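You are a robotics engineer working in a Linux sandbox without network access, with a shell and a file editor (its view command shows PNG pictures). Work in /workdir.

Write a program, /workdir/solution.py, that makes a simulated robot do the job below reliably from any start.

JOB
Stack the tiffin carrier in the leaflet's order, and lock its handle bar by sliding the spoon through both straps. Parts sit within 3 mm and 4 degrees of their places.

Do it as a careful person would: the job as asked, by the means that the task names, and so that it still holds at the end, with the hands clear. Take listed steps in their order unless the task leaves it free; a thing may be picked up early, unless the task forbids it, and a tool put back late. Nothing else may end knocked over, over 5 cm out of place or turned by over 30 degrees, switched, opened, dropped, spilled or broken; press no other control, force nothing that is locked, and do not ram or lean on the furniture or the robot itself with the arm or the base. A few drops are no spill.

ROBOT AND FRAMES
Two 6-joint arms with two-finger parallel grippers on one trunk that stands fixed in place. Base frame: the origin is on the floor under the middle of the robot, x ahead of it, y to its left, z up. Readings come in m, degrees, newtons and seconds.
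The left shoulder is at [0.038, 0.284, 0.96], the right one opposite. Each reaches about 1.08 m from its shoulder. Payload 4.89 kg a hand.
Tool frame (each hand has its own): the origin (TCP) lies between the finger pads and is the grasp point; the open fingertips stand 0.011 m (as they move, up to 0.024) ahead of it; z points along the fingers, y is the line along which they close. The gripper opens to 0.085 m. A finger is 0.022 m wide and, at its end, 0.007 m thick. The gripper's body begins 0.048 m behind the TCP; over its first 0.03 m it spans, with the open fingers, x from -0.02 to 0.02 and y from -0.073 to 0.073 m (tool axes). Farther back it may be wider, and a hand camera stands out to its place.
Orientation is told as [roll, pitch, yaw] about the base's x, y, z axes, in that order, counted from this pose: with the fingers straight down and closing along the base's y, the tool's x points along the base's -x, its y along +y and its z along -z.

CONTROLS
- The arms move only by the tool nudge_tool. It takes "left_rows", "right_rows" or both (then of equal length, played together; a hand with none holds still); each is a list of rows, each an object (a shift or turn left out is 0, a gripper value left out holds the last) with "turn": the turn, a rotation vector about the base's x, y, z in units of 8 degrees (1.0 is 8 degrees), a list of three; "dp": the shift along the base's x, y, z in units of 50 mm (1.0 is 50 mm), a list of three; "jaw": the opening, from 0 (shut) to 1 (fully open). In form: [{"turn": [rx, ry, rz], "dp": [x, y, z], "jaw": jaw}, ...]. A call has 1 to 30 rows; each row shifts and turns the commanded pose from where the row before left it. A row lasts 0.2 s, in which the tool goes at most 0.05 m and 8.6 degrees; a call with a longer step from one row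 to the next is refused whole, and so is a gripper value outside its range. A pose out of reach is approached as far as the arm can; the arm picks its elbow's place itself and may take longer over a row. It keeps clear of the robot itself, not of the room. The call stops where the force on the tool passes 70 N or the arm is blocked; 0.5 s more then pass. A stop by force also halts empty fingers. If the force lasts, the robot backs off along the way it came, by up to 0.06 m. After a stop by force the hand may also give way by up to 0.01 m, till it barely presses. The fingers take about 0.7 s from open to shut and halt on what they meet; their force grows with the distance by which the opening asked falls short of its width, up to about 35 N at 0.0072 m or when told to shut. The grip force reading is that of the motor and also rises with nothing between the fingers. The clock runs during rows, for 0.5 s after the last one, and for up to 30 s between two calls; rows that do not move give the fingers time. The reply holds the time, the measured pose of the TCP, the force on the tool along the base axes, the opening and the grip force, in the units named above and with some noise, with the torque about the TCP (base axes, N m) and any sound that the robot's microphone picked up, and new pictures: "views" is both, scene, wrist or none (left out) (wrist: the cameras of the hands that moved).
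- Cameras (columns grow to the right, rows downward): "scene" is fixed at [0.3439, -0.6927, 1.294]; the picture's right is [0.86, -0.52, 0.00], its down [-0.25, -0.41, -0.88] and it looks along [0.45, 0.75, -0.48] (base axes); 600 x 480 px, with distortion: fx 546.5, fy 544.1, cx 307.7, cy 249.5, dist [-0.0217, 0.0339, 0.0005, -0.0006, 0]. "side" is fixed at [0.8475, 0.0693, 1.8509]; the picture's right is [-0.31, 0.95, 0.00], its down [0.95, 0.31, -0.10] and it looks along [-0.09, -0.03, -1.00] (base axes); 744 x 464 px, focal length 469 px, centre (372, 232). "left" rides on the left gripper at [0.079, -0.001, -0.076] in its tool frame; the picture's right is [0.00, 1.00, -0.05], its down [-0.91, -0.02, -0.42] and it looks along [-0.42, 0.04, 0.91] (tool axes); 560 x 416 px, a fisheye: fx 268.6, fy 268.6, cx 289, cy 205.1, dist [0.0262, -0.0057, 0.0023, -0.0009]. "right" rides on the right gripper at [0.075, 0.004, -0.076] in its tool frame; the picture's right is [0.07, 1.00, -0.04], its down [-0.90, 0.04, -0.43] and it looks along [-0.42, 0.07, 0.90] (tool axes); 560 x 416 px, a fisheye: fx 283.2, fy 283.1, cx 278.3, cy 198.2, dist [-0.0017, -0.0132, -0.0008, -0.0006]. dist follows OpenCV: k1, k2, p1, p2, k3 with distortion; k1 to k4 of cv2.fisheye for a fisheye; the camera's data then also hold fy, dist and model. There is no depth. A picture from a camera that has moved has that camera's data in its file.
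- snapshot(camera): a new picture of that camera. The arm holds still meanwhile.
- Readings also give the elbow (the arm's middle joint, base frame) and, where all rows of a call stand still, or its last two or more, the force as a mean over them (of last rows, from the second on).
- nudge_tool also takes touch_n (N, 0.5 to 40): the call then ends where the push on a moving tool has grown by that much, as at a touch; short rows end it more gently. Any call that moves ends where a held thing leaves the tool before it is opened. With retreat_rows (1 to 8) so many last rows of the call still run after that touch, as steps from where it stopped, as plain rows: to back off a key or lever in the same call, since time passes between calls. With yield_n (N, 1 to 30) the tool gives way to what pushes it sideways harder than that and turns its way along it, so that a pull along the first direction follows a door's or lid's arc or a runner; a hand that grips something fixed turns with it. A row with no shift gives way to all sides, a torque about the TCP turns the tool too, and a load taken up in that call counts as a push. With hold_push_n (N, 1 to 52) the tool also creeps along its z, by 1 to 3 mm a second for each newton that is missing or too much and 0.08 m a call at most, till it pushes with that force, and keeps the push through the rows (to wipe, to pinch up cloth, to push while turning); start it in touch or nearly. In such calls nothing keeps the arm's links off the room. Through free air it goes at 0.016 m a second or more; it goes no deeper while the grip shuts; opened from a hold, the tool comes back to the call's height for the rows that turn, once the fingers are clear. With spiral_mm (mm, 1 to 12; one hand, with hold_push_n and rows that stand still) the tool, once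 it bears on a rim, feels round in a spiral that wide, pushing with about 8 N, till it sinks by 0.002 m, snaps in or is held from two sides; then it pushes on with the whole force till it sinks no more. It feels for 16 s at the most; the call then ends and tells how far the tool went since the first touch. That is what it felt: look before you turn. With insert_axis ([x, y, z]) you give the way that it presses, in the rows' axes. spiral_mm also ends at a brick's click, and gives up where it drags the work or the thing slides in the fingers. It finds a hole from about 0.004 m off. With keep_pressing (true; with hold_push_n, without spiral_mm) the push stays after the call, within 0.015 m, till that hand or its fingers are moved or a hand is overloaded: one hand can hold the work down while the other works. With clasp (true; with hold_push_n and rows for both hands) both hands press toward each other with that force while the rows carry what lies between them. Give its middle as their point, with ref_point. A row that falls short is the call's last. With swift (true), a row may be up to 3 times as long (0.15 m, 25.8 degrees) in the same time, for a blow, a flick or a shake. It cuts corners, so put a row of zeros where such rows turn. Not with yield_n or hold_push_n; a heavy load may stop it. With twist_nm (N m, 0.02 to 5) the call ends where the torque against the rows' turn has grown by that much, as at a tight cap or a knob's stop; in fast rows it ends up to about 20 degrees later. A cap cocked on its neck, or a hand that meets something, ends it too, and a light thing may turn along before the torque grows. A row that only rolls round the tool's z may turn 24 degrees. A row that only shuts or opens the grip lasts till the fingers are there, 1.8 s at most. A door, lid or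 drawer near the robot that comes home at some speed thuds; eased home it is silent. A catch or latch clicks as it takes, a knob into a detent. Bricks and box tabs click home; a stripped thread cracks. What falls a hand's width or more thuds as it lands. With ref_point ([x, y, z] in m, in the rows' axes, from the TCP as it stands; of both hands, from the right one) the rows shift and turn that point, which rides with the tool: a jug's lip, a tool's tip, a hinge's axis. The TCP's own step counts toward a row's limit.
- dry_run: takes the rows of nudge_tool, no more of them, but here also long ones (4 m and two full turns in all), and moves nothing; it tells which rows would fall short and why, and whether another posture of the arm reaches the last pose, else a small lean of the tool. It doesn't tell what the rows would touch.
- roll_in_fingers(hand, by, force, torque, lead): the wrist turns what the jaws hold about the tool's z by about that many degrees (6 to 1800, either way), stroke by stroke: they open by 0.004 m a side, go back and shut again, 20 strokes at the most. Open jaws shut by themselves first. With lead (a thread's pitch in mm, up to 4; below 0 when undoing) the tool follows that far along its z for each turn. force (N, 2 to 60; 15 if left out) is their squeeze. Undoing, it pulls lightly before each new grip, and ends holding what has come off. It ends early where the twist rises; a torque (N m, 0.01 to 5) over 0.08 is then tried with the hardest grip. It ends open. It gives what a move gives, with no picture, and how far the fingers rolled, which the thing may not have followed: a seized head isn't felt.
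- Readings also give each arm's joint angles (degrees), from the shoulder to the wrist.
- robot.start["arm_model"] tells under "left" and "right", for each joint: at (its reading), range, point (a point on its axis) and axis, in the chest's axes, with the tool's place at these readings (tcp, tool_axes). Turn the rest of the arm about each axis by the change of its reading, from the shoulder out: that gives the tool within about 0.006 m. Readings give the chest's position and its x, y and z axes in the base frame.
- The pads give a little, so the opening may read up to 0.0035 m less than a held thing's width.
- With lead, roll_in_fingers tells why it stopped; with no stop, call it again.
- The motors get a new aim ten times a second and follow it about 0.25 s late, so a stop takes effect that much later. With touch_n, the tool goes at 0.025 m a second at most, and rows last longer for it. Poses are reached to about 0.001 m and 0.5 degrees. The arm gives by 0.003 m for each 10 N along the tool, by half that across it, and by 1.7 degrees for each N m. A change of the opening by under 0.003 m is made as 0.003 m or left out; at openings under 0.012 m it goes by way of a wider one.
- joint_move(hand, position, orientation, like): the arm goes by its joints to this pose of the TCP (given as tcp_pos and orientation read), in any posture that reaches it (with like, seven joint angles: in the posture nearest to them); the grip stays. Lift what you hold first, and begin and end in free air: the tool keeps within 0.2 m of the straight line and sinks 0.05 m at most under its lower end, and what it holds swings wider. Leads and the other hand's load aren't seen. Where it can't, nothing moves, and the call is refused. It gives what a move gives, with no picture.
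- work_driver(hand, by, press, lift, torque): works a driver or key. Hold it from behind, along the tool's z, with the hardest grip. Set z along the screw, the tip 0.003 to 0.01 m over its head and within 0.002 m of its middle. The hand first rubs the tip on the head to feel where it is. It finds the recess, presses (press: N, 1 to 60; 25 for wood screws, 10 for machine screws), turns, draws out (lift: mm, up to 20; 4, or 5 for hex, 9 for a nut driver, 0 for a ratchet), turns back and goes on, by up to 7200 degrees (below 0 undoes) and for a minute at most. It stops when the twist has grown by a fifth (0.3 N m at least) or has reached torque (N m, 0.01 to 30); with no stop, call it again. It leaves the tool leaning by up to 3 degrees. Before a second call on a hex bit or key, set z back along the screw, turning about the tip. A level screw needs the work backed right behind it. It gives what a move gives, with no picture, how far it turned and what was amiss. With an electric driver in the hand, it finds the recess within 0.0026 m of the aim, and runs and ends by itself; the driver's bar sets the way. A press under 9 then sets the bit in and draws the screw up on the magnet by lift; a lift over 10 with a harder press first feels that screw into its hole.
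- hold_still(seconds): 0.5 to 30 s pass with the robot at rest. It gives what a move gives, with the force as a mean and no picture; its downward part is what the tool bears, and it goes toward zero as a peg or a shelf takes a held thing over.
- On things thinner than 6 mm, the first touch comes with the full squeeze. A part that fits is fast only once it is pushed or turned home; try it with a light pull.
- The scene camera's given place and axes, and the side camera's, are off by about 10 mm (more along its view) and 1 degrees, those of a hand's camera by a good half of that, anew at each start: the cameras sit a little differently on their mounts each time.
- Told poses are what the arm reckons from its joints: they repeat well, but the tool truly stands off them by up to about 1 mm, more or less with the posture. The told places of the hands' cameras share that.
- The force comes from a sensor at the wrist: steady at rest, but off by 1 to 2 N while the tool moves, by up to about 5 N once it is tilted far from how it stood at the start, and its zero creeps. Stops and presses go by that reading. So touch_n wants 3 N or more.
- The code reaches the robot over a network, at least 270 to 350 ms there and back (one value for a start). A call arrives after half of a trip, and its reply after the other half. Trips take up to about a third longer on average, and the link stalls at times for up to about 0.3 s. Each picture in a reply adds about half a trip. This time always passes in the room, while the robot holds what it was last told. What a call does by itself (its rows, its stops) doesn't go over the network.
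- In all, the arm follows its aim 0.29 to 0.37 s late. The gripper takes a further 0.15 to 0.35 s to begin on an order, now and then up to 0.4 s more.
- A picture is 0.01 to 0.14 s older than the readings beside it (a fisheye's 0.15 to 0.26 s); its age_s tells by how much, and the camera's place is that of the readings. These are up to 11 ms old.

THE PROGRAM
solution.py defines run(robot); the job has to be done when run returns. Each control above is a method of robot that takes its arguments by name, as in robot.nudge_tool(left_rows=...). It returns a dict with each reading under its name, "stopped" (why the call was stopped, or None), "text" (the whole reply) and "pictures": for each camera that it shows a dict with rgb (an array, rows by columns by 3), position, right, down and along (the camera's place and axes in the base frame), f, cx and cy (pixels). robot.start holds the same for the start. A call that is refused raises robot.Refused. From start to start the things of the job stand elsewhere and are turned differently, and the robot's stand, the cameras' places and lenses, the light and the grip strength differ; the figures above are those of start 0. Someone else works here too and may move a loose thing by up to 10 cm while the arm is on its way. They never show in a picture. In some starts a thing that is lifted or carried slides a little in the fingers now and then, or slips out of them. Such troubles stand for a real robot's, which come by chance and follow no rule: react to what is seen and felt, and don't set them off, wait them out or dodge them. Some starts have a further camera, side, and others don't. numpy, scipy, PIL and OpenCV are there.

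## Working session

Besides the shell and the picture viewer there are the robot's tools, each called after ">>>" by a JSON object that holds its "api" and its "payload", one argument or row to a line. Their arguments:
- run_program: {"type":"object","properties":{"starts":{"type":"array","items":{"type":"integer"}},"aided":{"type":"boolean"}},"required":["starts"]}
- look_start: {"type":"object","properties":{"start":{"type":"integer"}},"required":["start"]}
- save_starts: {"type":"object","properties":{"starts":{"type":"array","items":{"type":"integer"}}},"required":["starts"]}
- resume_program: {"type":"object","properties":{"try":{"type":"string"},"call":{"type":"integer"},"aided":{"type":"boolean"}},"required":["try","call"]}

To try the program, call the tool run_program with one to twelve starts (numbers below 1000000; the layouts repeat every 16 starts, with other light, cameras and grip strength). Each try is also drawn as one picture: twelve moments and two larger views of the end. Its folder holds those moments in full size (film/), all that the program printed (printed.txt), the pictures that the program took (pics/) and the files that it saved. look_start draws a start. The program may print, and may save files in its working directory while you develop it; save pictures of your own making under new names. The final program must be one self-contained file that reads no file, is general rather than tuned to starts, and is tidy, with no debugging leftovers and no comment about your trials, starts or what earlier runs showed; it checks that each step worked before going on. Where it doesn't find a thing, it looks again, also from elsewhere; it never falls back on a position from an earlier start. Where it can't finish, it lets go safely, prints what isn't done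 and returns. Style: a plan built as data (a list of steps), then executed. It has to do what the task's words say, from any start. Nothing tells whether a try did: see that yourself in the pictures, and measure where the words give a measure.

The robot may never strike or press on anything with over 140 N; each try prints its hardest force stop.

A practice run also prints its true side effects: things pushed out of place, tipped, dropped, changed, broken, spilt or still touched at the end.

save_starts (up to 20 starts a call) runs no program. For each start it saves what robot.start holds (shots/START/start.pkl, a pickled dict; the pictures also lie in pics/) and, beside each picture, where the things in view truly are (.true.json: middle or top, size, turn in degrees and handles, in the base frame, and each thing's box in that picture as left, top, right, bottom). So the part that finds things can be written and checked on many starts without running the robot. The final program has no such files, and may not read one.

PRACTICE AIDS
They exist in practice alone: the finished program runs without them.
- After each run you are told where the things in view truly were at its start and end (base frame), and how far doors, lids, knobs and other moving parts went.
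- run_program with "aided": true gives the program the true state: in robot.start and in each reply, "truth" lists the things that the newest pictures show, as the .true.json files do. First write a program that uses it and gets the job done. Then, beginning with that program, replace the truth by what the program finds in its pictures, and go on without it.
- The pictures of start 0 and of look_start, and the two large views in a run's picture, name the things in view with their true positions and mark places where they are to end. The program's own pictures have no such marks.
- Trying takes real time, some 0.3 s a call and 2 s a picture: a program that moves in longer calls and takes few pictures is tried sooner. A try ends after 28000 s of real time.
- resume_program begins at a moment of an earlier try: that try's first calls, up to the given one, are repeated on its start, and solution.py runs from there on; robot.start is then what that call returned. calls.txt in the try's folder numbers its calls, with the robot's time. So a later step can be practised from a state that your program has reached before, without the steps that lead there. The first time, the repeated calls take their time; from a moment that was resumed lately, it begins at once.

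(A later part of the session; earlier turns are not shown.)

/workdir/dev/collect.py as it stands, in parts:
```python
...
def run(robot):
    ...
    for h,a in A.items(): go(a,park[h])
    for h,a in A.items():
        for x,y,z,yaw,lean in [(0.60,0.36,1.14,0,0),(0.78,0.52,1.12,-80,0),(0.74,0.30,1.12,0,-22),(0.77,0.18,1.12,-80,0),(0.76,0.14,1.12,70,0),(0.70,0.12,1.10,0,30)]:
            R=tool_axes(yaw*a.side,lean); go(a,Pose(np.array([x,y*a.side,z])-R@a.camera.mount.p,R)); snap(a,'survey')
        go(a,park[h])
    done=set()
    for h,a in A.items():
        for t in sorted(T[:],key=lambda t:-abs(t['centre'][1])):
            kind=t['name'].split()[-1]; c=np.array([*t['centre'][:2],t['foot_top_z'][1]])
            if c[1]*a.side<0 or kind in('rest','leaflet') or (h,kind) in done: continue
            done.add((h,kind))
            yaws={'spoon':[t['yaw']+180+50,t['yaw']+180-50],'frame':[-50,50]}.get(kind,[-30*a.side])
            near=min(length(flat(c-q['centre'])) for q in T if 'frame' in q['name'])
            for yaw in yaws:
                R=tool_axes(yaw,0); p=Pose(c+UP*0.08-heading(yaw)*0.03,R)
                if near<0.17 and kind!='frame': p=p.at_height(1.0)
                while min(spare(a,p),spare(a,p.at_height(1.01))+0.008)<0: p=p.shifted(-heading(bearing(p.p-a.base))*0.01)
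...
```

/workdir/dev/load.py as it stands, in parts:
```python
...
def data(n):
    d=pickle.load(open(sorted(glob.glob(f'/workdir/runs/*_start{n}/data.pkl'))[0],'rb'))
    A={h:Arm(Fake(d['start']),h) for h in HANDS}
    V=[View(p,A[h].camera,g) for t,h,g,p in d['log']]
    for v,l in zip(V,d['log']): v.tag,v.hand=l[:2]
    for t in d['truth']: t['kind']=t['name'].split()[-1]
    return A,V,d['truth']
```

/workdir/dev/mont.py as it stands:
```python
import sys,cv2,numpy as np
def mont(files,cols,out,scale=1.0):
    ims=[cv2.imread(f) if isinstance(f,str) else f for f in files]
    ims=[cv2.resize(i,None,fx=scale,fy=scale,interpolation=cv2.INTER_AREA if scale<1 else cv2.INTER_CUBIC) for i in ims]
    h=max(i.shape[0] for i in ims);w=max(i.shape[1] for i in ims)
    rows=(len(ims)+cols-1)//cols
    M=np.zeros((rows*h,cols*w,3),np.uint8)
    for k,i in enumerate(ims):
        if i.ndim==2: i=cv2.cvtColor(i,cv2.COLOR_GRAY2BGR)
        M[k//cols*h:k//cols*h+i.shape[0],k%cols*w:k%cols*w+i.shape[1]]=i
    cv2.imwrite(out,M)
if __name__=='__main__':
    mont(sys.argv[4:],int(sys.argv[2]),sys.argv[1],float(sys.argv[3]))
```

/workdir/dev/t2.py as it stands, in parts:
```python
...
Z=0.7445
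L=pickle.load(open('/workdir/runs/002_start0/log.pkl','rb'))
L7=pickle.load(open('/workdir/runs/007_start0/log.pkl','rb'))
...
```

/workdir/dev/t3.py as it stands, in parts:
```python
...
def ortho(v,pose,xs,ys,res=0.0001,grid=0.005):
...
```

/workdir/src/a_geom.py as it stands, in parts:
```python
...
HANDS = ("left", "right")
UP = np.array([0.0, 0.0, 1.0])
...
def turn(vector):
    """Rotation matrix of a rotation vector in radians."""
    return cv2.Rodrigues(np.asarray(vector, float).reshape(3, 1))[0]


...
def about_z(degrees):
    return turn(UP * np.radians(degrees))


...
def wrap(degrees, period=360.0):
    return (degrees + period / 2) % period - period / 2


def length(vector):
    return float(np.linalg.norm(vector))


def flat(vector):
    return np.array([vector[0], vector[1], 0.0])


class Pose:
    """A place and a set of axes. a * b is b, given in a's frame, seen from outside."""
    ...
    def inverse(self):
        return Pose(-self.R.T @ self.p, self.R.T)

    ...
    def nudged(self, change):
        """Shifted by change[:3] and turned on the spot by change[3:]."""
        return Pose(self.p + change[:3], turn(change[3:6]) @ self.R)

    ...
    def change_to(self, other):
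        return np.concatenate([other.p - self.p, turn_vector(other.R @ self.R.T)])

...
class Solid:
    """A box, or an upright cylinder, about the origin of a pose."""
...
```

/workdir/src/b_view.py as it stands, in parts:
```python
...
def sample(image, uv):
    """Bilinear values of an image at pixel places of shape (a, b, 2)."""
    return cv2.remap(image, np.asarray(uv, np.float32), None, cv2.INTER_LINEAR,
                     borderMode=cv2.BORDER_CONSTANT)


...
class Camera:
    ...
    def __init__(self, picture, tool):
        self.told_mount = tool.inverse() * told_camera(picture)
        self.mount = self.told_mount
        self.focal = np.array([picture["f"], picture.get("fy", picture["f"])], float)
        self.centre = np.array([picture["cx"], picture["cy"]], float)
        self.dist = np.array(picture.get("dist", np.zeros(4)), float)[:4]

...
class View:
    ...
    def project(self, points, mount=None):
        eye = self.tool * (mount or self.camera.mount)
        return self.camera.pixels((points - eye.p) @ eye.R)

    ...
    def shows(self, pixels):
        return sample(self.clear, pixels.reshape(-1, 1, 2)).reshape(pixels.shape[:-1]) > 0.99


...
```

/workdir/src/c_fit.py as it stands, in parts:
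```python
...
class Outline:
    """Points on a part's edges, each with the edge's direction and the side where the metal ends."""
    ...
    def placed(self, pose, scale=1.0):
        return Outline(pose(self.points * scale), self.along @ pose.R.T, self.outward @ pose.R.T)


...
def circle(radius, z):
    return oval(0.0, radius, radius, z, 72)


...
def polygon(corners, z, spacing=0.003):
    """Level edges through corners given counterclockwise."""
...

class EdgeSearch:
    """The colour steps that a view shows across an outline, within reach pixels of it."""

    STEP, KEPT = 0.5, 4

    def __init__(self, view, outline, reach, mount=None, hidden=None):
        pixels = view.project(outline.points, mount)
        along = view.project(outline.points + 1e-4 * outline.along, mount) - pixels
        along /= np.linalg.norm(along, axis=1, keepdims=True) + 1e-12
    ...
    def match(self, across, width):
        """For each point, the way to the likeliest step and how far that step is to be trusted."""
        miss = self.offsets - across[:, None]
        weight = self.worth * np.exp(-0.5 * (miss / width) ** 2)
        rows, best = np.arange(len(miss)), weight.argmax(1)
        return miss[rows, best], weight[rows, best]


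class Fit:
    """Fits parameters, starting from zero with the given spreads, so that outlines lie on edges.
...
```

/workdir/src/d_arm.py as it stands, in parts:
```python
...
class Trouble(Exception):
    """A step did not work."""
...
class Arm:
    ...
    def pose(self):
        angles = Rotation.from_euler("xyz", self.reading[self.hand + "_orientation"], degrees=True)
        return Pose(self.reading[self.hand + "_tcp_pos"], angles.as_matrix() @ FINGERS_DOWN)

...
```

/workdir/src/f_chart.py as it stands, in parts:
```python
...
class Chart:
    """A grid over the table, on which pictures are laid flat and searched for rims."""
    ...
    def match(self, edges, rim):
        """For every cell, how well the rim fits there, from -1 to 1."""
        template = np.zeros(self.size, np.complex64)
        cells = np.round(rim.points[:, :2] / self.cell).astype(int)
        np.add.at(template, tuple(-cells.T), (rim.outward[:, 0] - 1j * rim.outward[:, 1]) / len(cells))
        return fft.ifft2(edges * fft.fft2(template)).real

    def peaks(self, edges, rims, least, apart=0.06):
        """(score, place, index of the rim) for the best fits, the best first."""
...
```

```bash
cd /workdir && cat > src/g_scene.py <<'E'


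# ---------------------------------------------------------------- what is known of the scene

WORK_AREA = ((0.83, 0.0), (0.3, 0.72))


class Part:
    def __init__(self, shape, pose, scale, label=None):
        self.shape, self.pose, self.scale = shape, pose, scale
        self.label = label or shape.name

    def solids(self):
        return [Solid(self.pose * Pose(s.pose.p * self.scale, s.pose.R), s.half * self.scale, s.cylinder)
                for s in self.shape.solids]

    def edges(self, view):
        """The edges to look for in a view, in the part's own axes."""
        outline = self.shape.rim
        if self.shape.details:
            outline = outline + self.shape.details(self.pose.inverse()(view.eye.p) / self.scale)
        return outline.placed(Pose(), self.scale)

    def shown(self, view, farthest=0.55, flattest=0.6):
        """The share of the rim that a view shows, if it is near and steep enough."""
        way = view.eye.p - self.pose.p
        if length(way) > farthest or way[2] < flattest * length(way):
            return 0.0
        return view.shows(view.project(self.pose(self.shape.rim.points * self.scale))).mean()


def sight_rings(view, z):
    """(pixel, rough place) of the round rims that stand out in one view."""
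    chart = Chart((WORK_AREA[0][0], view.eye.p[1]), (WORK_AREA[1][0], 0.42), cell=0.002)
    radii = np.arange(0.042, 0.057, 0.0012)
    eye = view.eye.p
    rings = chart.peaks(chart.edges([view], z), [circle(radius, 0) for radius in radii], 0.88)
    return [(view.project(place + UP * z), eye + (place + UP * z - eye) * DIVIDER.radius / radii[k])
            for _, place, k in rings]


class Scene:
    """The table's height, the parts on it and the cameras' true mounts, as measured so far."""

    def __init__(self, cameras):
        self.cameras = cameras
        self.table, self.scale = None, 1.0
        self.parts = []

    def calibrate_roughly(self, views, z=0.765):
        """Adjusts the mounts until all views agree on the rims' middles. Returns those rims as parts."""
        sights = [(view, pixel, view.eye.inverse()(place)) for view in views for pixel, place in sight_rings(view, z)]
        spread = np.array([0.006] * 3 + [0.015] * 3)

        def mounts(x):
            return {camera: camera.told_mount.nudged(x[6 * k:6 * k + 6] * spread) for k, camera in enumerate(self.cameras)}

        def misses(x):
            mount, places = mounts(x), middles + 0.02 * x[12:].reshape(-1, 3)
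            return np.concatenate([x] + [sights[k][0].project(place, mount[sights[k][0].camera]) - sights[k][1]
                                         for place, group in zip(places, groups) for k in group])

        for reach in (0.06, 0.03):
            rough = np.array([view.eye(local) for view, _, local in sights]).reshape(-1, 3)
            groups = clusters(rough[:, :2], reach)
            if len(groups) < 5:
                raise Trouble("too few round parts are in view")
            middles = np.array([np.median(rough[group], axis=0) for group in groups])
            x = optimize.least_squares(misses, np.zeros(12 + middles.size), loss="soft_l1", max_nfev=15).x
            for camera, mount in mounts(x).items():
                camera.mount = mount
        places = middles + 0.02 * x[12:].reshape(-1, 3)
        shapes = [TIER if place[2] > places[:, 2].max() - 0.017 else DIVIDER for place in places]
        feet = places - np.outer([shape.rim_z for shape in shapes], UP)
        self.table = float(np.median(feet[:, 2]))
        self.scale = float(np.median([length(place - sights[k][0].eye.p) / length(sights[k][2])
                                      for place, group in zip(places, groups) for k in group]))
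        return [Part(shape, Pose(foot), self.scale) for shape, foot in zip(shapes, feet) if abs(foot[2] - self.table) < 0.004]

    def calibrate(self, views, parts):
        """Adjusts the mounts, the table's height, the scale and the round parts' places to the rims' edges."""
        pairs = [(view, self.cameras.index(view.camera), k) for view in views
                 for k, part in enumerate(parts) if part.shown(view) > 0.6]
        sizes = [(2, 6), (2, 2), (2, 3), (2,), (len(parts), 2)]
        spread = ([0.005] * 3 + [0.012] * 3) * 2 + [0.4] * 4 + [0.0007] * 6 + [0.01, 0.03] + [0.005] * 2 * len(parts)

        def unpack(x):
            return [piece.reshape(size) for piece, size in zip(np.split(x, np.cumsum([np.prod(s) for s in sizes])), sizes)]

        def scene(x):
            changes, swells, offsets, (rise, growth), shifts = unpack(x)
            mounts = [camera.mount.nudged(change) for camera, change in zip(self.cameras, changes)]
            feet = [np.append(part.pose.p[:2] + shift, self.table + rise) for part, shift in zip(parts, shifts)]
            return [(view, parts[k].shape.rim.placed(Pose(feet[k] + offsets[c]), self.scale + growth), mounts[c],
                     swells[c, int(parts[k].shape is TIER)] + view.camera.swell[int(parts[k].shape is TIER)])
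                    for view, c, k in pairs]

        fit = Fit(scene, spread, reach=4)
        if fit.support < 0.5:
            raise Trouble("the cameras' pictures do not agree")
        changes, swells, _, (rise, growth), shifts = unpack(fit.x)
        for camera, change, swell in zip(self.cameras, changes, swells):
            camera.mount, camera.swell = camera.mount.nudged(change), camera.swell + swell
        self.table, self.scale = self.table + rise, self.scale + growth
        for part, shift in zip(parts, shifts):
            part.pose, part.scale = Pose([*(part.pose.p[:2] + shift), self.table], part.pose.R), self.scale
        return fit
E
cat >> src/a_geom.py <<'E'


def clusters(points, reach, least=3):
    """Index lists of points that lie together, the largest group first."""
    near = np.linalg.norm(points[:, None] - points[None], axis=2) < reach
    groups = []
    while near.sum(1).max(initial=0) >= least:
        groups.append(np.flatnonzero(near[near.sum(1).argmax()]))
        near[groups[-1]], near[:, groups[-1]] = False, False
    return groups
E
sed -i 's/^        self.focal = /        self.swell = np.array([0.2, 0.7])\n&/' src/b_view.py
cat > dev/t8.py <<'E'
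from load import *
import time
out={}
for n in eval(sys.argv[1]):
    A,V,T=data(n); t0=time.time()
    S=Scene([A[h].camera for h in HANDS])
    parts=S.calibrate_roughly(V[:12]); z0,s0=S.table,S.scale; t1=time.time()
    f=S.calibrate(V[:12],parts)
    fr=[t for t in T if t['kind']=='frame'][0]
    Zt=np.mean([t['centre'][2]-t['size'][2]/2 for t in T if t['kind'] in('tier','plate','lid','frame','bar')]+[fr['foot_top_z'][0]]*3)
    err=np.array([min((p.pose.p[:2]-t['centre'][:2] for t in T),key=length) for p in parts])*1000
    m1=[c.mount for c in S.cameras]; z1,s1=S.table,S.scale
    print(n,len(parts),'Z %.1f %.1f'%((z0-Zt)*1000,(S.table-Zt)*1000),'sc %.3f %.3f'%(s0/(fr['size'][2]/.1953),S.scale/(fr['size'][2]/.1953)),'xy',err.mean(0).round(1),err.std(0).round(1),'sup %.2f'%f.support,'off',(f.x[16:19]*2000).round(1),'sw',np.round([c.swell for c in S.cameras],2).ravel(),'t %.1f %.1f'%(t1-t0,time.time()-t1))
    f=S.calibrate(V,parts)
    print('      all: Z %.1f sc %.3f'%((S.table-Zt)*1000,S.scale/(fr['size'][2]/.1953)),'dm',[(a.change_to(c.mount)*[1e3,1e3,1e3,57,57,57]).round(1).tolist() for a,c in zip(m1,S.cameras)],'off',(f.x[16:19]*2000).round(1),(f.error[:3]*1000).round(2))
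E
cd dev; python3 t8.py 'range(32,48)'
```

```text
32 7 Z 1.8 0.5 sc 1.006 0.999 xy [ 0.7 -0.3] [0.3 0.3] sup 0.95 off [ 0.3  0.4 -0.6] sw [0.13 0.71 0.23 1.09] t 0.8 0.3
      all: Z 0.7 sc 1.002 dm [[0.5, 0.0, 0.2, 0.0, -0.1, -0.0], [0.3, -0.4, 0.0, -0.1, -0.0, -0.0]] off [ 0.4  0.5 -0.8] [0.18 0.17 0.23]
33 5 Z 1.5 -0.5 sc 1.011 1.002 xy [0. 0.] [0.4 0.3] sup 0.94 off [-0.5 -0.6 -0.3] sw [0.13 0.89 0.09 0.95] t 0.6 0.2
      all: Z -0.7 sc 1.001 dm [[-0.1, -0.1, -0.0, 0.0, 0.0, 0.0], [-0.9, -1.1, -0.1, -0.1, 0.1, 0.0]] off [-0.8 -0.9  0.3] [0.21 0.22 0.24]
34 8 Z -0.1 -0.2 sc 1.013 0.993 xy [ 0.8 -0.4] [0.3 0.3] sup 0.97 off [-0.1 -0.3 -1.6] sw [0.28 1.04 0.23 0.88] t 0.8 0.3
      all: Z -0.1 sc 1.001 dm [[-0.4, 0.0, -0.2, -0.0, 0.1, 0.0], [-0.9, -1.5, -0.1, -0.2, 0.1, 0.0]] off [-0.4 -0.2 -1.3] [0.17 0.16 0.2 ]
35 6 Z -0.0 -1.0 sc 1.010 1.007 xy [-0.6 -0.4] [0.5 0.4] sup 0.97 off [-1.5 -0.2  0.6] sw [-0.12  0.46 -0.08  0.4 ] t 0.7 0.2
      all: Z -0.7 sc 1.002 dm [[0.6, -0.3, -0.0, -0.0, -0.1, 0.0], [0.8, -1.1, 0.8, -0.1, -0.1, -0.0]] off [-1.6 -0.   0.4] [0.18 0.19 0.23]
36 5 Z 0.4 -0.5 sc 1.006 1.006 xy [-0.2 -0.5] [0.5 0.2] sup 0.96 off [0.5 0.2 0. ] sw [-0.06  0.5  -0.07  0.42] t 0.6 0.2
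      all: Z -0.3 sc 1.001 dm [[0.9, 0.1, 0.2, 0.0, -0.1, 0.0], [0.2, -0.4, 0.1, -0.0, -0.0, -0.0]] off [0.5 0.3 0.1] [0.21 0.22 0.24]
37 7 Z 2.1 -1.0 sc 1.011 1.005 xy [-0.6 -0.4] [0.3 0.3] sup 0.95 off [-0.8 -1.8 -0.3] sw [ 0.02  0.7  -0.04  0.61] t 0.8 0.3
      all: Z -0.6 sc 0.999 dm [[0.5, -1.0, -0.0, -0.1, -0.1, 0.0], [-0.5, -0.1, 0.1, -0.0, 0.1, 0.0]] off [-1.1 -1.6 -0.1] [0.18 0.18 0.23]
38 7 Z 1.8 -0.8 sc 1.008 1.004 xy [-1.  -0.7] [0.4 0.3] sup 0.93 off [-0.  -0.9 -0.2] sw [ 0.02  0.7  -0.11  0.83] t 0.7 0.3
      all: Z -0.5 sc 1.000 dm [[1.2, -1.0, 0.3, -0.1, -0.2, -0.0], [0.4, -0.2, 0.2, -0.0, -0.1, 0.0]] off [-0.2 -0.8  0.1] [0.2  0.19 0.24]
39 6 Z 1.6 -0.7 sc 1.005 0.999 xy [-0.3  0.1] [0.4 0.4] sup 0.95 off [0.3 0.  0.7] sw [0.09 0.53 0.01 0.71] t 0.7 0.3
      all: Z -0.7 sc 0.999 dm [[0.9, -0.7, 0.4, -0.1, -0.1, -0.1], [-0.4, -0.7, -0.0, -0.1, 0.1, -0.0]] off [ 0.5 -0.   0.8] [0.24 0.27 0.27]
40 7 Z 1.3 -0.7 sc 1.021 1.000 xy [-0.4  0.1] [0.5 0.4] sup 0.94 off [0.7 0.7 0.6] sw [0.24 0.92 0.03 0.87] t 0.7 0.3
      all: Z -1.2 sc 1.003 dm [[0.4, -0.2, 0.2, -0.0, -0.0, 0.0], [-0.1, -0.3, -0.0, -0.0, 0.0, 0.0]] off [0.5 0.3 1. ] [0.18 0.18 0.21]
41 6 Z -0.9 -0.6 sc 1.017 0.999 xy [-0.  -0.2] [0.3 0.3] sup 0.96 off [-0.5 -0.4 -0.2] sw [0.1  0.88 0.16 0.74] t 0.8 0.2
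      all: Z -0.3 sc 0.997 dm [[0.5, -0.8, 0.1, -0.1, -0.1, -0.0], [-0.5, -0.2, 0.1, -0.0, 0.1, -0.0]] off [-0.3 -0.1 -0.5] [0.18 0.19 0.25]
42 7 Z 2.7 -0.2 sc 1.013 0.994 xy [-0.4  0.8] [1.8 0.4] sup 0.90 off [ 1.2 -1.1  1.3] sw [0.42 1.17 0.22 0.9 ] t 0.7 0.3
      all: Z -0.2 sc 1.001 dm [[-0.3, 0.2, -0.2, 0.0, 0.0, 0.0], [-0.5, 0.1, 0.0, 0.0, 0.1, -0.0]] off [ 0.9 -0.8  1.6] [0.21 0.21 0.25]
43 8 Z 0.7 -0.9 sc 1.016 1.006 xy [-0.3 -0.5] [1.7 0.8] sup 0.90 off [0.  0.2 0.7] sw [-0.05  0.6   0.01  0.75] t 0.8 0.3
      all: Z -1.0 sc 1.003 dm [[0.2, 0.1, 0.1, 0.0, -0.0, -0.0], [0.2, -0.3, 0.1, -0.0, -0.0, -0.0]] off [ 0.  -0.   0.7] [0.19 0.21 0.25]
44 8 Z 0.7 -0.7 sc 1.011 1.001 xy [-0.8  0.2] [0.3 0.4] sup 0.94 off [0.4 0.3 0.4] sw [0.05 0.68 0.05 0.95] t 0.9 0.3
      all: Z -0.6 sc 0.999 dm [[0.8, -0.7, 0.0, -0.1, -0.1, -0.0], [0.0, -0.5, 0.0, -0.1, 0.0, 0.0]] off [0.2 0.5 0.7] [0.16 0.18 0.24]
45 5 Z -1.0 -0.3 sc 1.011 1.003 xy [0.4 0.1] [0.4 0.2] sup 0.95 off [ 0.2 -0.2  1.2] sw [-0.01  0.58 -0.03  0.47] t 0.6 0.2
      all: Z -0.7 sc 1.004 dm [[0.3, 0.0, 0.2, 0.0, -0.0, -0.0], [0.3, -0.8, 0.1, -0.1, -0.0, -0.0]] off [ 0.2 -0.4  1.2] [0.23 0.29 0.33]
46 6 Z -1.8 -0.7 sc 1.014 1.000 xy [-0.2  0.5] [0.3 0.4] sup 0.96 off [-0.9  0.5  0.1] sw [0.16 1.01 0.09 0.73] t 0.7 0.2
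      all: Z -0.4 sc 0.998 dm [[1.0, -0.2, 0.2, -0.0, -0.1, 0.0], [-0.2, -0.2, 0.1, -0.0, 0.0, -0.0]] off [-0.9  1.  -0.1] [0.18 0.2  0.24]
47 5 Z 0.9 -1.0 sc 1.004 1.000 xy [-0.1  0.6] [0.4 0.4] sup 0.96 off [-0.6 -1.4 -0.1] sw [0.15 0.78 0.14 0.59] t 0.7 0.2
      all: Z -1.1 sc 1.001 dm [[0.4, -0.8, 0.3, -0.1, -0.1, -0.0], [0.6, -0.6, 0.1, -0.1, -0.0, -0.0]] off [-0.3 -1.3  0.1] [0.22 0.22 0.29]
```

```bash
cd /workdir && cat >> dev/load.py <<'E'
def calibrated(n):
    A,V,T=data(n)
    S=Scene([A[h].camera for h in HANDS])
    parts=S.calibrate_roughly(V[:12]); S.calibrate(V[:12],parts)
    return A,V,T,S
E
python3 - <<'E'
s=open('/workdir/src/c_fit.py').read()
s=s.replace('''class EdgeSearch:''','''def agreement(views, outlines):
    """How well the edges in the views run along the outlines, one for each view, from -1 to 1."""
    total, count = 0.0, 10
    for view, outline in zip(views, outlines):
        pixels = view.project(outline.points)
        along = view.project(outline.points + 1e-4 * outline.along) - pixels
        angle = 2 * np.arctan2(along[:, 1], along[:, 0])
        found, seen = sample(view.directions, pixels[:, None])[:, 0], view.shows(pixels)
        total -= (found[:, 0] * np.cos(angle) + found[:, 1] * np.sin(angle)) @ seen
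        count += seen.sum()
    return total / count


class EdgeSearch:''')
open('/workdir/src/c_fit.py','w').write(s)
E
cat > dev/t9.py <<'E'
from load import *
import time,collections
st=collections.defaultdict(list)
for n in eval(sys.argv[1]):
    A,V,T,S=calibrated(n); V=V[:12]; t0=time.time()
    ch=Chart(*WORK_AREA)
    for sh,lift in ((TIER,0),(DIVIDER,0),(FRAME,0),(BAR,0),(SPOON,0.0235)):
        yaws=np.arange(0,sh.period,3) if sh in(BAR,SPOON) else [0]
        P=ch.peaks(ch.edges(V,S.table+lift+sh.rim_z*S.scale),[sh.rim.placed(Pose(R=about_z(y)),S.scale) for y in yaws],0.3)
        for s,p,k in P:
            t=min([t for t in T if t['kind']!='rest'],key=lambda t:length(flat(p-t['centre']))); d=length(flat(p-t['centre']))
            kind=t['kind'] if d<0.03 else 'none'
            st[sh.name,kind].append(s)
            if sh in(BAR,SPOON) and kind in sh.name: st[sh.name,'yaw'].append(wrap(yaws[k]-t['yaw'],sh.period)); st[sh.name,'d'].append(d*1000)
            if sh is DIVIDER and kind in('plate','lid'):
                part=Part(sh,Pose(p+UP*S.table),S.scale); vs=[v for v in V if part.shown(v)>0.5]
                for nm,o in (('knob',circle(0.015,0.024)),('r40',circle(0.041,0.0105)),('r38',circle(0.038,0.007)),('r36',circle(0.036,0.0045))):
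                    st[nm,kind].append(agreement(vs,[o.placed(part.pose,S.scale)]*len(vs)))
            if sh is FRAME and kind=='frame':
                def sc(y):
                    part=Part(sh,Pose(p+UP*S.table,about_z(y)),S.scale); vs=[v for v in V if part.shown(v)>0.3]
                    return agreement(vs,[part.edges(v).placed(part.pose) for v in vs])
                ys=np.arange(0,180,2); q=np.array([sc(y) for y in ys]); b=ys[q.argmax()]
                st['straps','best'].append(q.max()); st['straps','other'].append(q[abs(wrap(ys-b,180))>8].max()); st['straps','err'].append(wrap(b-t['yaw'],180))
    st['t',''].append(time.time()-t0)
for k,v in sorted(st.items()): print(k,len(v),np.sort(v)[:3].round(2),np.sort(v)[-3:].round(2))
E
cd dev; python3 t9.py 'range(32,48)'
```

```text
('divider plate', 'frame') 16 [0.44 0.44 0.47] [0.73 0.74 0.75]
('divider plate', 'lid') 16 [0.94 0.97 0.97] [0.99 0.99 0.99]
('divider plate', 'none') 37 [0.3 0.3 0.3] [0.4  0.41 0.42]
('divider plate', 'plate') 48 [0.89 0.93 0.94] [0.99 0.99 0.99]
('divider plate', 'tier') 13 [0.31 0.31 0.31] [0.51 0.51 0.62]
('frame', 'frame') 16 [0.74 0.76 0.78] [0.9  0.91 0.91]
('frame', 'lid') 15 [0.38 0.41 0.41] [0.57 0.59 0.6 ]
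('frame', 'none') 26 [0.3 0.3 0.3] [0.39 0.4  0.4 ]
('frame', 'plate') 40 [0.3  0.3  0.31] [0.56 0.56 0.62]
('frame', 'tier') 5 [0.3  0.32 0.33] [0.33 0.36 0.44]
('handle bar', 'bar') 16 [0.74 0.79 0.79] [0.88 0.88 0.91]
('handle bar', 'd') 16 [0.5  0.5  0.71] [1.8  2.12 3.16]
('handle bar', 'none') 487 [0.3 0.3 0.3] [0.66 0.66 0.67]
('handle bar', 'plate') 1 [0.34] [0.34]
('handle bar', 'spoon') 5 [0.36 0.36 0.37] [0.37 0.37 0.42]
('handle bar', 'yaw') 16 [-1. -1.  0.] [1. 1. 2.]
('knob', 'lid') 16 [0.28 0.51 0.52] [0.58 0.59 0.64]
('knob', 'plate') 48 [-0.04 -0.03 -0.02] [0.1  0.12 0.12]
('r36', 'lid') 16 [0.   0.11 0.14] [0.19 0.2  0.23]
('r36', 'plate') 48 [0.43 0.44 0.47] [0.62 0.63 0.64]
('r38', 'lid') 16 [0.   0.13 0.15] [0.22 0.24 0.24]
('r38', 'plate') 48 [0.59 0.64 0.64] [0.75 0.76 0.76]
('r40', 'lid') 16 [0.4  0.49 0.51] [0.66 0.68 0.7 ]
('r40', 'plate') 48 [0.74 0.75 0.76] [0.86 0.87 0.87]
('spoon', 'bar') 6 [0.32 0.36 0.37] [0.37 0.41 0.41]
('spoon', 'd') 16 [0.5 0.5 0.5] [1.8  2.06 2.12]
('spoon', 'none') 333 [0.3 0.3 0.3] [0.63 0.63 0.64]
('spoon', 'spoon') 16 [0.84 0.89 0.9 ] [0.97 0.98 0.98]
('spoon', 'yaw') 16 [-1. -1. -1.] [1. 1. 1.]
('straps', 'best') 16 [0.68 0.69 0.7 ] [0.77 0.77 0.77]
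('straps', 'err') 16 [-2. -1. -1.] [1. 1. 1.]
('straps', 'other') 16 [0.53 0.53 0.55] [0.61 0.68 0.69]
('t', '') 16 [2.98 3.01 3.02] [3.21 3.26 3.61]
('tier', 'frame') 14 [0.31 0.32 0.34] [0.41 0.42 0.43]
('tier', 'lid') 6 [0.3  0.31 0.33] [0.33 0.34 0.35]
('tier', 'none') 37 [0.3 0.3 0.3] [0.38 0.39 0.42]
('tier', 'plate') 25 [0.31 0.31 0.31] [0.39 0.42 0.44]
('tier', 'tier') 26 [0.36 0.36 0.39] [0.98 0.98 0.98]
```

```bash
cd /workdir && sed -i 's|cells = np.round(rim.points\[:, :2\] / self.cell).astype(int)|cells = np.round((rim.points + 0.001 * rim.outward)[:, :2] / self.cell).astype(int)|' src/f_chart.py && cd dev && sed -i "s|            st\[sh.name,kind\].append(s)|            if kind=='none' and s>0.55: print(n,sh.name,round(s,2),p,t['kind'],round(d,3))\n&|" t9.py && python3 t9.py 'range(32,48)' | grep -v -e "'r3" -e "'r4" -e knob | awk 'NR<14 || /^\(/'
```

```text
32 spoon 0.63 [ 0.913 -0.31   0.   ] spoon 0.061
33 spoon 0.61 [ 0.875 -0.347  0.   ] spoon 0.061
34 handle bar 0.59 [ 0.587 -0.643  0.   ] spoon 0.457
34 handle bar 0.55 [ 0.595 -0.57   0.   ] spoon 0.401
34 spoon 0.57 [ 0.955 -0.28   0.   ] spoon 0.062
35 spoon 0.6 [ 0.864 -0.363  0.   ] spoon 0.06
36 spoon 0.63 [ 0.869 -0.336  0.   ] spoon 0.059
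37 handle bar 0.67 [ 0.555 -0.501  0.   ] spoon 0.263
37 handle bar 0.65 [ 0.553 -0.573  0.   ] spoon 0.303
37 handle bar 0.62 [ 0.564 -0.313  0.   ] tier 0.124
37 handle bar 0.62 [ 0.56  -0.407  0.   ] tier 0.199
37 handle bar 0.56 [ 0.549 -0.633  0.   ] spoon 0.345
37 spoon 0.59 [ 0.85  -0.368  0.   ] spoon 0.061
('divider plate', 'frame') 16 [0.46 0.48 0.49] [0.74 0.75 0.77]
('divider plate', 'lid') 16 [0.94 0.96 0.97] [0.99 0.99 0.99]
('divider plate', 'none') 37 [0.3 0.3 0.3] [0.39 0.4  0.43]
('divider plate', 'plate') 48 [0.89 0.93 0.94] [0.99 0.99 0.99]
('divider plate', 'tier') 8 [0.3  0.32 0.36] [0.46 0.49 0.51]
('frame', 'frame') 16 [0.66 0.74 0.76] [0.9  0.9  0.91]
('frame', 'lid') 12 [0.32 0.32 0.34] [0.5  0.51 0.52]
('frame', 'none') 26 [0.3 0.3 0.3] [0.36 0.37 0.37]
('frame', 'plate') 18 [0.3  0.3  0.32] [0.46 0.5  0.52]
('frame', 'tier') 7 [0.31 0.31 0.31] [0.33 0.36 0.43]
('handle bar', 'bar') 16 [0.69 0.76 0.8 ] [0.9  0.91 0.94]
('handle bar', 'd') 16 [0.5 0.5 0.5] [1.8  2.5  2.92]
('handle bar', 'none') 496 [0.3 0.3 0.3] [0.65 0.66 0.67]
('handle bar', 'spoon') 6 [0.35 0.37 0.44] [0.44 0.45 0.49]
('handle bar', 'yaw') 16 [-1. -1.  0.] [1. 1. 2.]
('spoon', 'bar') 6 [0.33 0.34 0.34] [0.35 0.36 0.41]
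('spoon', 'd') 16 [0.  0.5 0.5] [1.8  2.06 2.12]
('spoon', 'none') 330 [0.3 0.3 0.3] [0.63 0.63 0.63]
('spoon', 'spoon') 16 [0.83 0.88 0.89] [0.98 0.98 0.98]
('spoon', 'yaw') 16 [-1. -1. -1.] [1. 1. 1.]
('straps', 'best') 16 [0.68 0.69 0.7 ] [0.77 0.77 0.77]
('straps', 'err') 16 [-1. -1.  0.] [1. 1. 1.]
('straps', 'other') 16 [0.53 0.53 0.55] [0.61 0.68 0.69]
('t', '') 16 [3.06 3.11 3.12] [3.27 3.29 3.38]
('tier', 'frame') 12 [0.34 0.34 0.34] [0.4  0.4  0.42]
('tier', 'none') 32 [0.3 0.3 0.3] [0.38 0.4  0.41]
('tier', 'plate') 6 [0.31 0.31 0.32] [0.32 0.33 0.34]
('tier', 'tier') 63 [0.31 0.32 0.38] [0.98 0.98 0.99]
```

```bash
cd /workdir/dev && cat > t10.py <<'E'
from load import *
import collections
st=collections.defaultdict(list)
rs=np.arange(-0.004,0.0031,0.0005)
for n in eval(sys.argv[1]):
    A,V,T,S=calibrated(n); V=V[:12]
    for t in T:
        if t['kind']!='tier': continue
        ch=Chart(t['centre'],(0.07,0.07)); e=ch.edges(V,S.table+TIER.rim_z*S.scale); c=ch.size[0]//2
        st[t['name']].append([ch.match(e,circle(TIER.radius*S.scale+r-0.001,0))[c,c] for r in rs])
        p=Part(TIER,Pose([*t['centre'][:2],S.table]),S.scale)
        pts=np.vstack([circle(r,0.025).points for r in(0.005,0.012,0.02)])
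        for v in V:
            if p.shown(v,flattest=0.8)>0.9:
                col=np.median(sample(v.log,v.project(p.pose(pts))[None])[0],0); st['c '+t['name']].append([col[0]-col[1],(col[0]+col[1])/2-col[2]])
print(rs*1000)
for k,v in sorted(st.items()): print(k); print(np.percentile(v,[0,50,100] if k[1]==' ' else [0,50],axis=0).round(2))
E
python3 t10.py 'range(32,48)'
```

```text
[-4.  -3.5 -3.  -2.5 -2.  -1.5 -1.  -0.5  0.   0.5  1.   1.5  2.   2.5  3. ]
c curd rice tier
[[-0.07 -0.01]
 [ 0.04  0.1 ]
 [ 0.12  0.17]]
c green beans tier
[[-0.43  0.33]
 [-0.22  0.52]
 [-0.08  0.82]]
c lemon rice tier
[[-0.    0.65]
 [ 0.11  0.93]
 [ 0.28  1.34]]
c tomato rice tier
[[0.43 0.52]
 [0.65 0.75]
 [0.95 1.22]]
curd rice tier
[[-0.51 -0.56 -0.57 -0.52 -0.34 -0.09  0.34  0.47  0.54  0.82  0.91  0.92  0.92  0.88  0.78]
 [-0.27 -0.3  -0.25 -0.12  0.03  0.36  0.55  0.66  0.86  0.94  0.97  0.97  0.97  0.95  0.92]]
green beans tier
[[-0.96 -0.97 -0.97 -0.96 -0.96 -0.93 -0.75 -0.67 -0.34  0.24  0.46  0.66  0.83  0.81  0.68]
 [-0.93 -0.95 -0.96 -0.96 -0.93 -0.8  -0.5  -0.19  0.17  0.43  0.77  0.87  0.92  0.93  0.92]]
lemon rice tier
[[-0.98 -0.99 -0.99 -0.99 -0.98 -0.97 -0.92 -0.92 -0.64 -0.13  0.32  0.52  0.6   0.61  0.48]
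 [-0.97 -0.98 -0.98 -0.98 -0.96 -0.93 -0.8  -0.55 -0.12  0.25  0.51  0.72  0.85  0.89  0.84]]
tomato rice tier
[[-0.99 -0.99 -0.99 -0.99 -0.99 -0.98 -0.96 -0.91 -0.83 -0.21  0.24  0.49  0.7   0.72  0.65]
 [-0.97 -0.98 -0.98 -0.98 -0.98 -0.97 -0.86 -0.59 -0.27  0.12  0.46  0.67  0.82  0.83  0.84]]
```

```bash
cd /workdir/dev && cat > t11.py <<'E'
from load import *
ims=[]
for n in (32,33,34,39,41,45):
    A,V,T,S=calibrated(n); t=[t for t in T if t['kind']=='leaflet'][0]; k=t['size'][0]/0.421
    P0=Pose([*t['centre'][:2],S.table],about_z(t['yaw']))
    vs=[V[i] for i in (3,5,9,11)]
    def board(x): return P0*Pose([x[0],-0.096*k+x[1],x[5]],about_z(x[2])@turn([np.radians(60+x[3]),0,0]))
    def scene(x):
        w,h=0.2105*k+x[6],0.30*k+x[4]
        o=polygon([(-w,0),(w,0),(w,h),(-w,h),(-w,0)],0,0.006); o=Outline(o.points,o.along).placed(board(x))
        return [(v,o,None,0) for v in vs]
    f=Fit(scene,[.003,.005,.5,4,.01,.002,.001],reach=15); f=Fit(scene,[.003,.005,.5,4,.01,.002,.001],reach=6,start=f.x); print(n,k,f.x,f.support)
    X,Y=np.meshgrid(np.arange(-.22,.22,.0005),np.arange(.32,-.01,-.0005))
    v=V[5]
    if n==32:
        L=pickle.load(open('/workdir/runs/002_start0/log.pkl','rb'))
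    im=sample(v.rgb,v.project(board(f.x)(k*np.dstack([X,Y,0*X]))))[...,::-1]; im=np.clip(im*240/np.percentile(im,95),0,255).astype(np.uint8).copy()
    for g in np.arange(-.2,.21,.02):
        cv2.putText(im,'%d'%round(g*100),(int((g+.22)/.0005)-8,10),0,0.35,(255,0,255))
        for q in np.arange(0,.31,.02):
            cv2.drawMarker(im,(int(round((g+.22)/.0005)),int(round((.32-q)/.0005))),(255,0,0),0,4); cv2.putText(im,'%d'%round(q*100),(0,int((.32-q)/.0005)+3),0,0.35,(255,0,255))
    ims.append(im)
mont([ims[0],ims[2],ims[4],np.median(ims,0).astype(np.uint8)],2,'m1.png')
E
python3 t11.py
```

```text
Traceback (most recent call last):
  File "/workdir/dev/t11.py", line 12, in <module>
    f=Fit(scene,[.003,.005,.5,4,.01,.002,.001],reach=15); f=Fit(scene,[.003,.005,.5,4,.01,.002,.001],reach=6,start=f.x); print(n,k,f.x,f.support)
  File "/workdir/src/c_fit.py", line 136, in __init__
    matches = [search.match(a, width) for search, a in zip(searches, across(x))]
                                                                     ~~~~~~^^^
  File "/workdir/src/c_fit.py", line 125, in across
    return [search.across(view.project(outline.points, mount)) + swell
            ~~~~~~~~~~~~~^^^^^^^^^^^^^^^^^^^^^^^^^^^^^^^^^^^^^
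  File "/workdir/src/c_fit.py", line 103, in across
    return ((pixels - self.pixels) * self.normal).sum(1)
             ~~~~~~~^~~~~~~~~~~~~
ValueError: operands could not be broadcast together with shapes (240,2) (244,2) 
```

View /workdir/dev/m1.png

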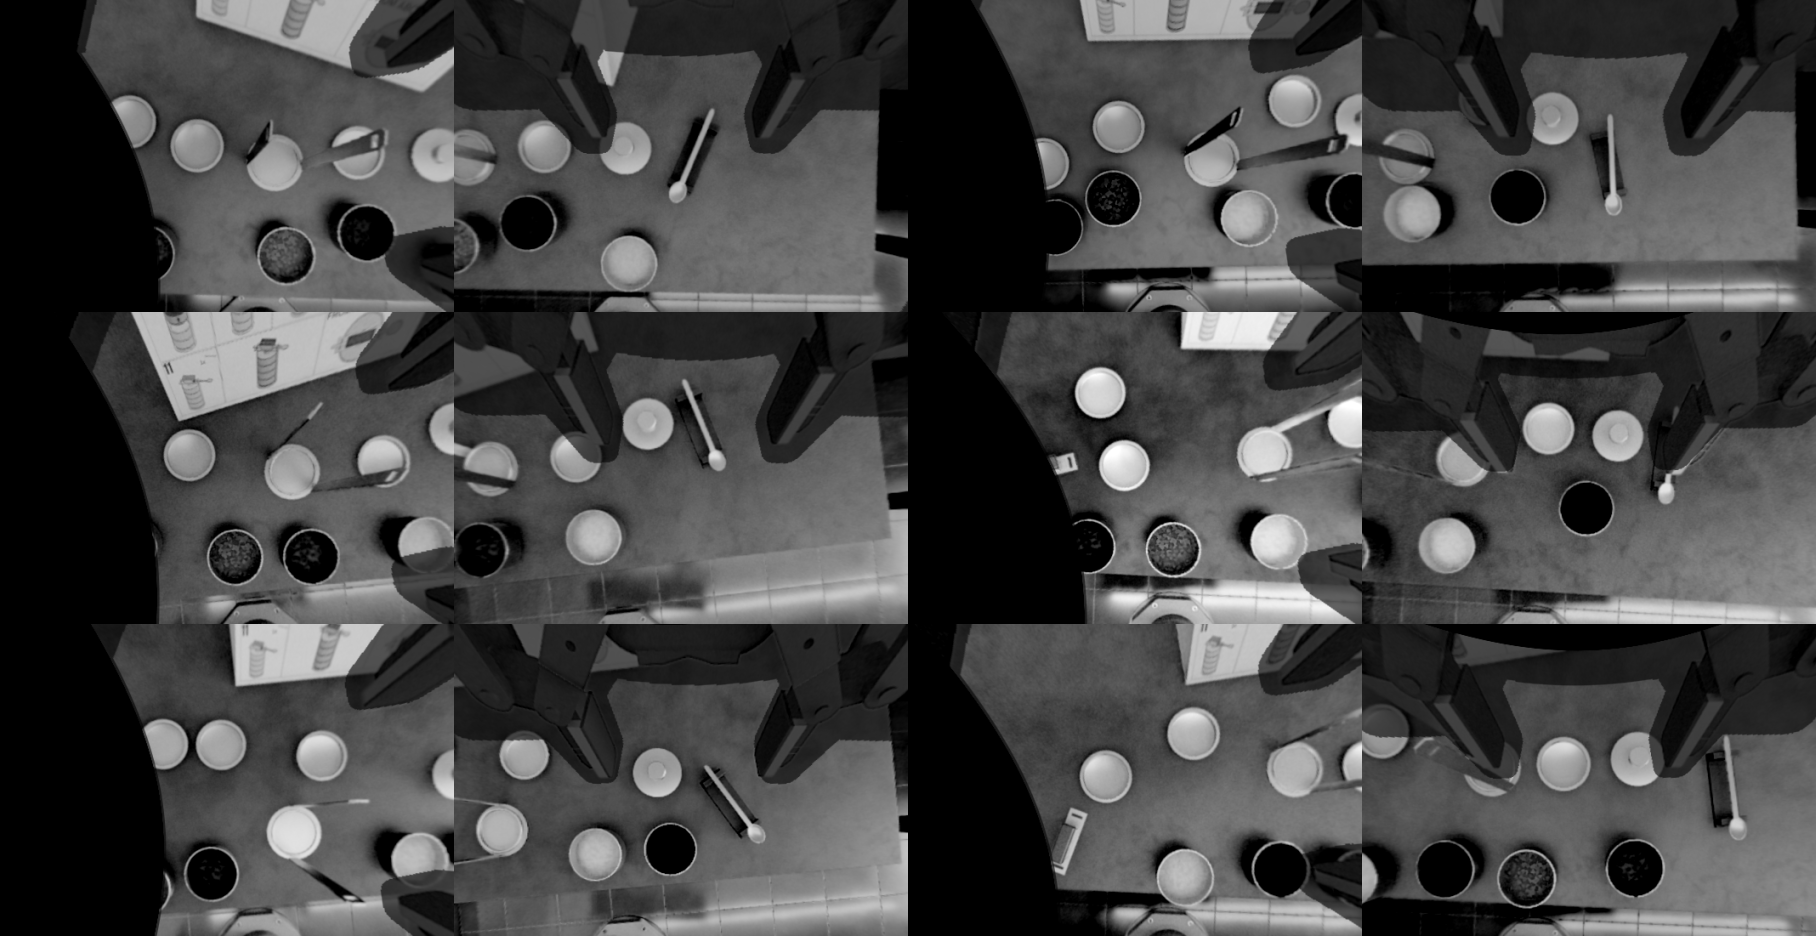

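```bash
cd /workdir/dev && sed -i 's|o=polygon(\[(-w,0),(w,0),(w,h),(-w,h),(-w,0)\],0,0.006); o=Outline(o.points,o.along)|o=polygon([(-1,0),(1,0),(1,1),(-1,1),(-1,0)],0,0.025); o=Outline(o.points*[w,h,1],o.along)|; s|mont(\[ims\[0\],ims\[2\],ims\[4\],|mont([ims[2],|' t11.py && python3 t11.py
```

```text
32 1.0 [ 0.     0.001  0.409  0.219 -0.027  0.004  0.001] 0.7993538968827355
33 1.0332541567695963 [0.001 0.001 0.338 0.605 0.003 0.004 0.   ] 0.8670532087653127
34 1.0760095011876485 [-0.    -0.001  0.016  0.374  0.     0.006 -0.   ] 0.7916828963140946
39 0.9358669833729217 [-0.    -0.001 -0.25   0.404  0.002  0.004  0.   ] 0.9271952942494595
41 1.0285035629453683 [-0.    -0.001 -0.258  0.486  0.002  0.004  0.   ] 0.8999182000640498
45 1.0546318289786223 [0.    0.001 0.253 0.531 0.003 0.004 0.001] 0.9001822532726589
```

View /workdir/dev/m1.png

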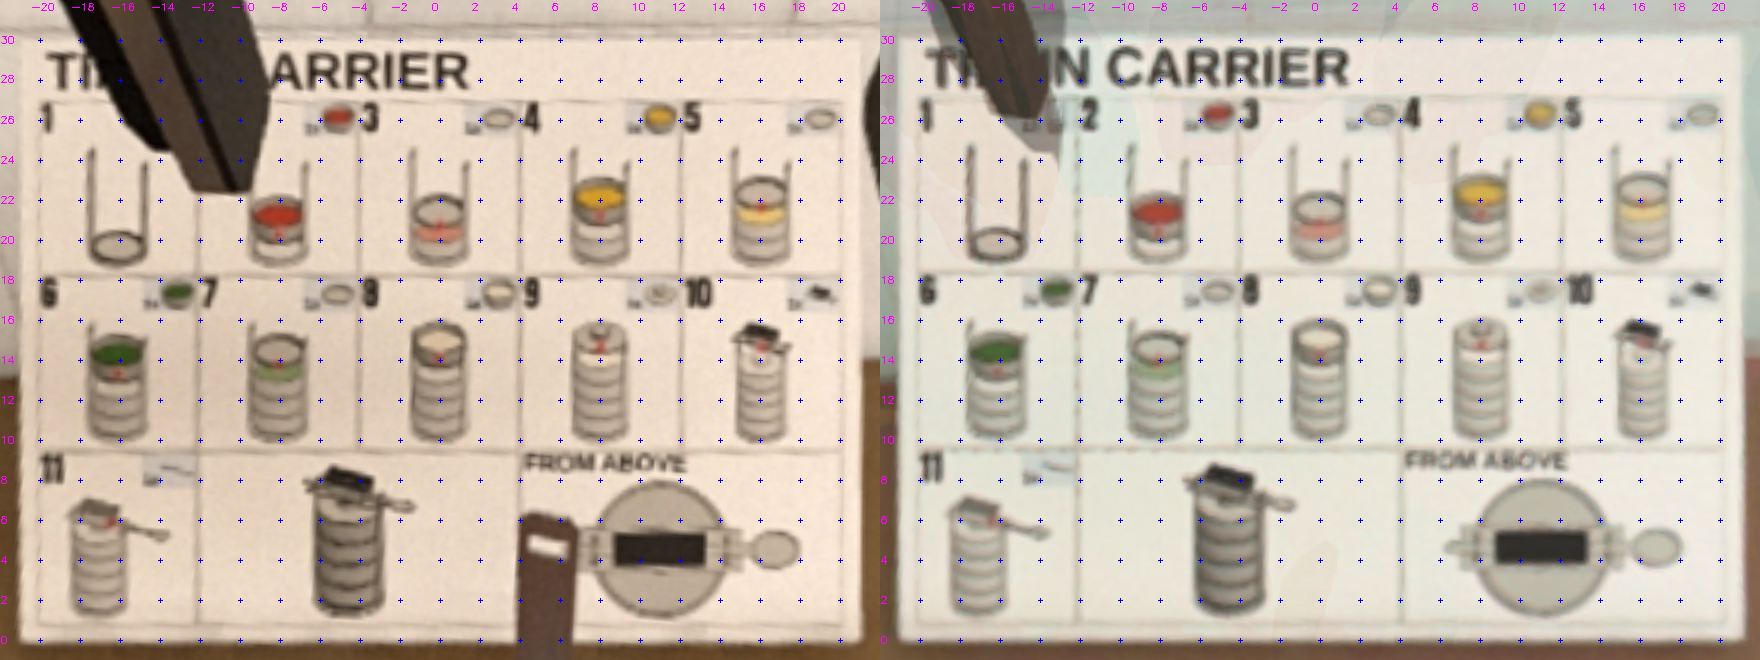

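```bash
cd /workdir && ls src dev && wc -l src/*
```

```text
dev:
cal0.pkl
collect.py
load.py
m1.png
m2.png
m3.png
mont.py
show.py
summ.py
t1.py
t10.py
t11.py
t2.py
t3.py
t4.py
t5.py
t6.py
t7.py
t8.py
t9.py
xlib.py

src:
a_geom.py
b_view.py
c_fit.py
d_arm.py
e_parts.py
f_chart.py
g_scene.py
  144 src/a_geom.py
  117 src/b_view.py
  148 src/c_fit.py
  122 src/d_arm.py
   50 src/e_parts.py
   47 src/f_chart.py
  107 src/g_scene.py
  735 total
```

```bash
cd /workdir/dev && cat > t12.py <<'E'
from t3 import *
B=Pose([1.106,0.194,Z],about_z(-96.6))*Pose([0,-0.0955,0.004],turn([np.radians(60.4),0,0]))
ims=[ortho(V(2,i),B,(0.055,0.195),(0.025,0.07),res=0.0001,grid=0.005) for i in (2,3)]
cv2.imwrite('m1.png',np.vstack(ims))
E
python3 t12.py
```

```text
(no output)
```

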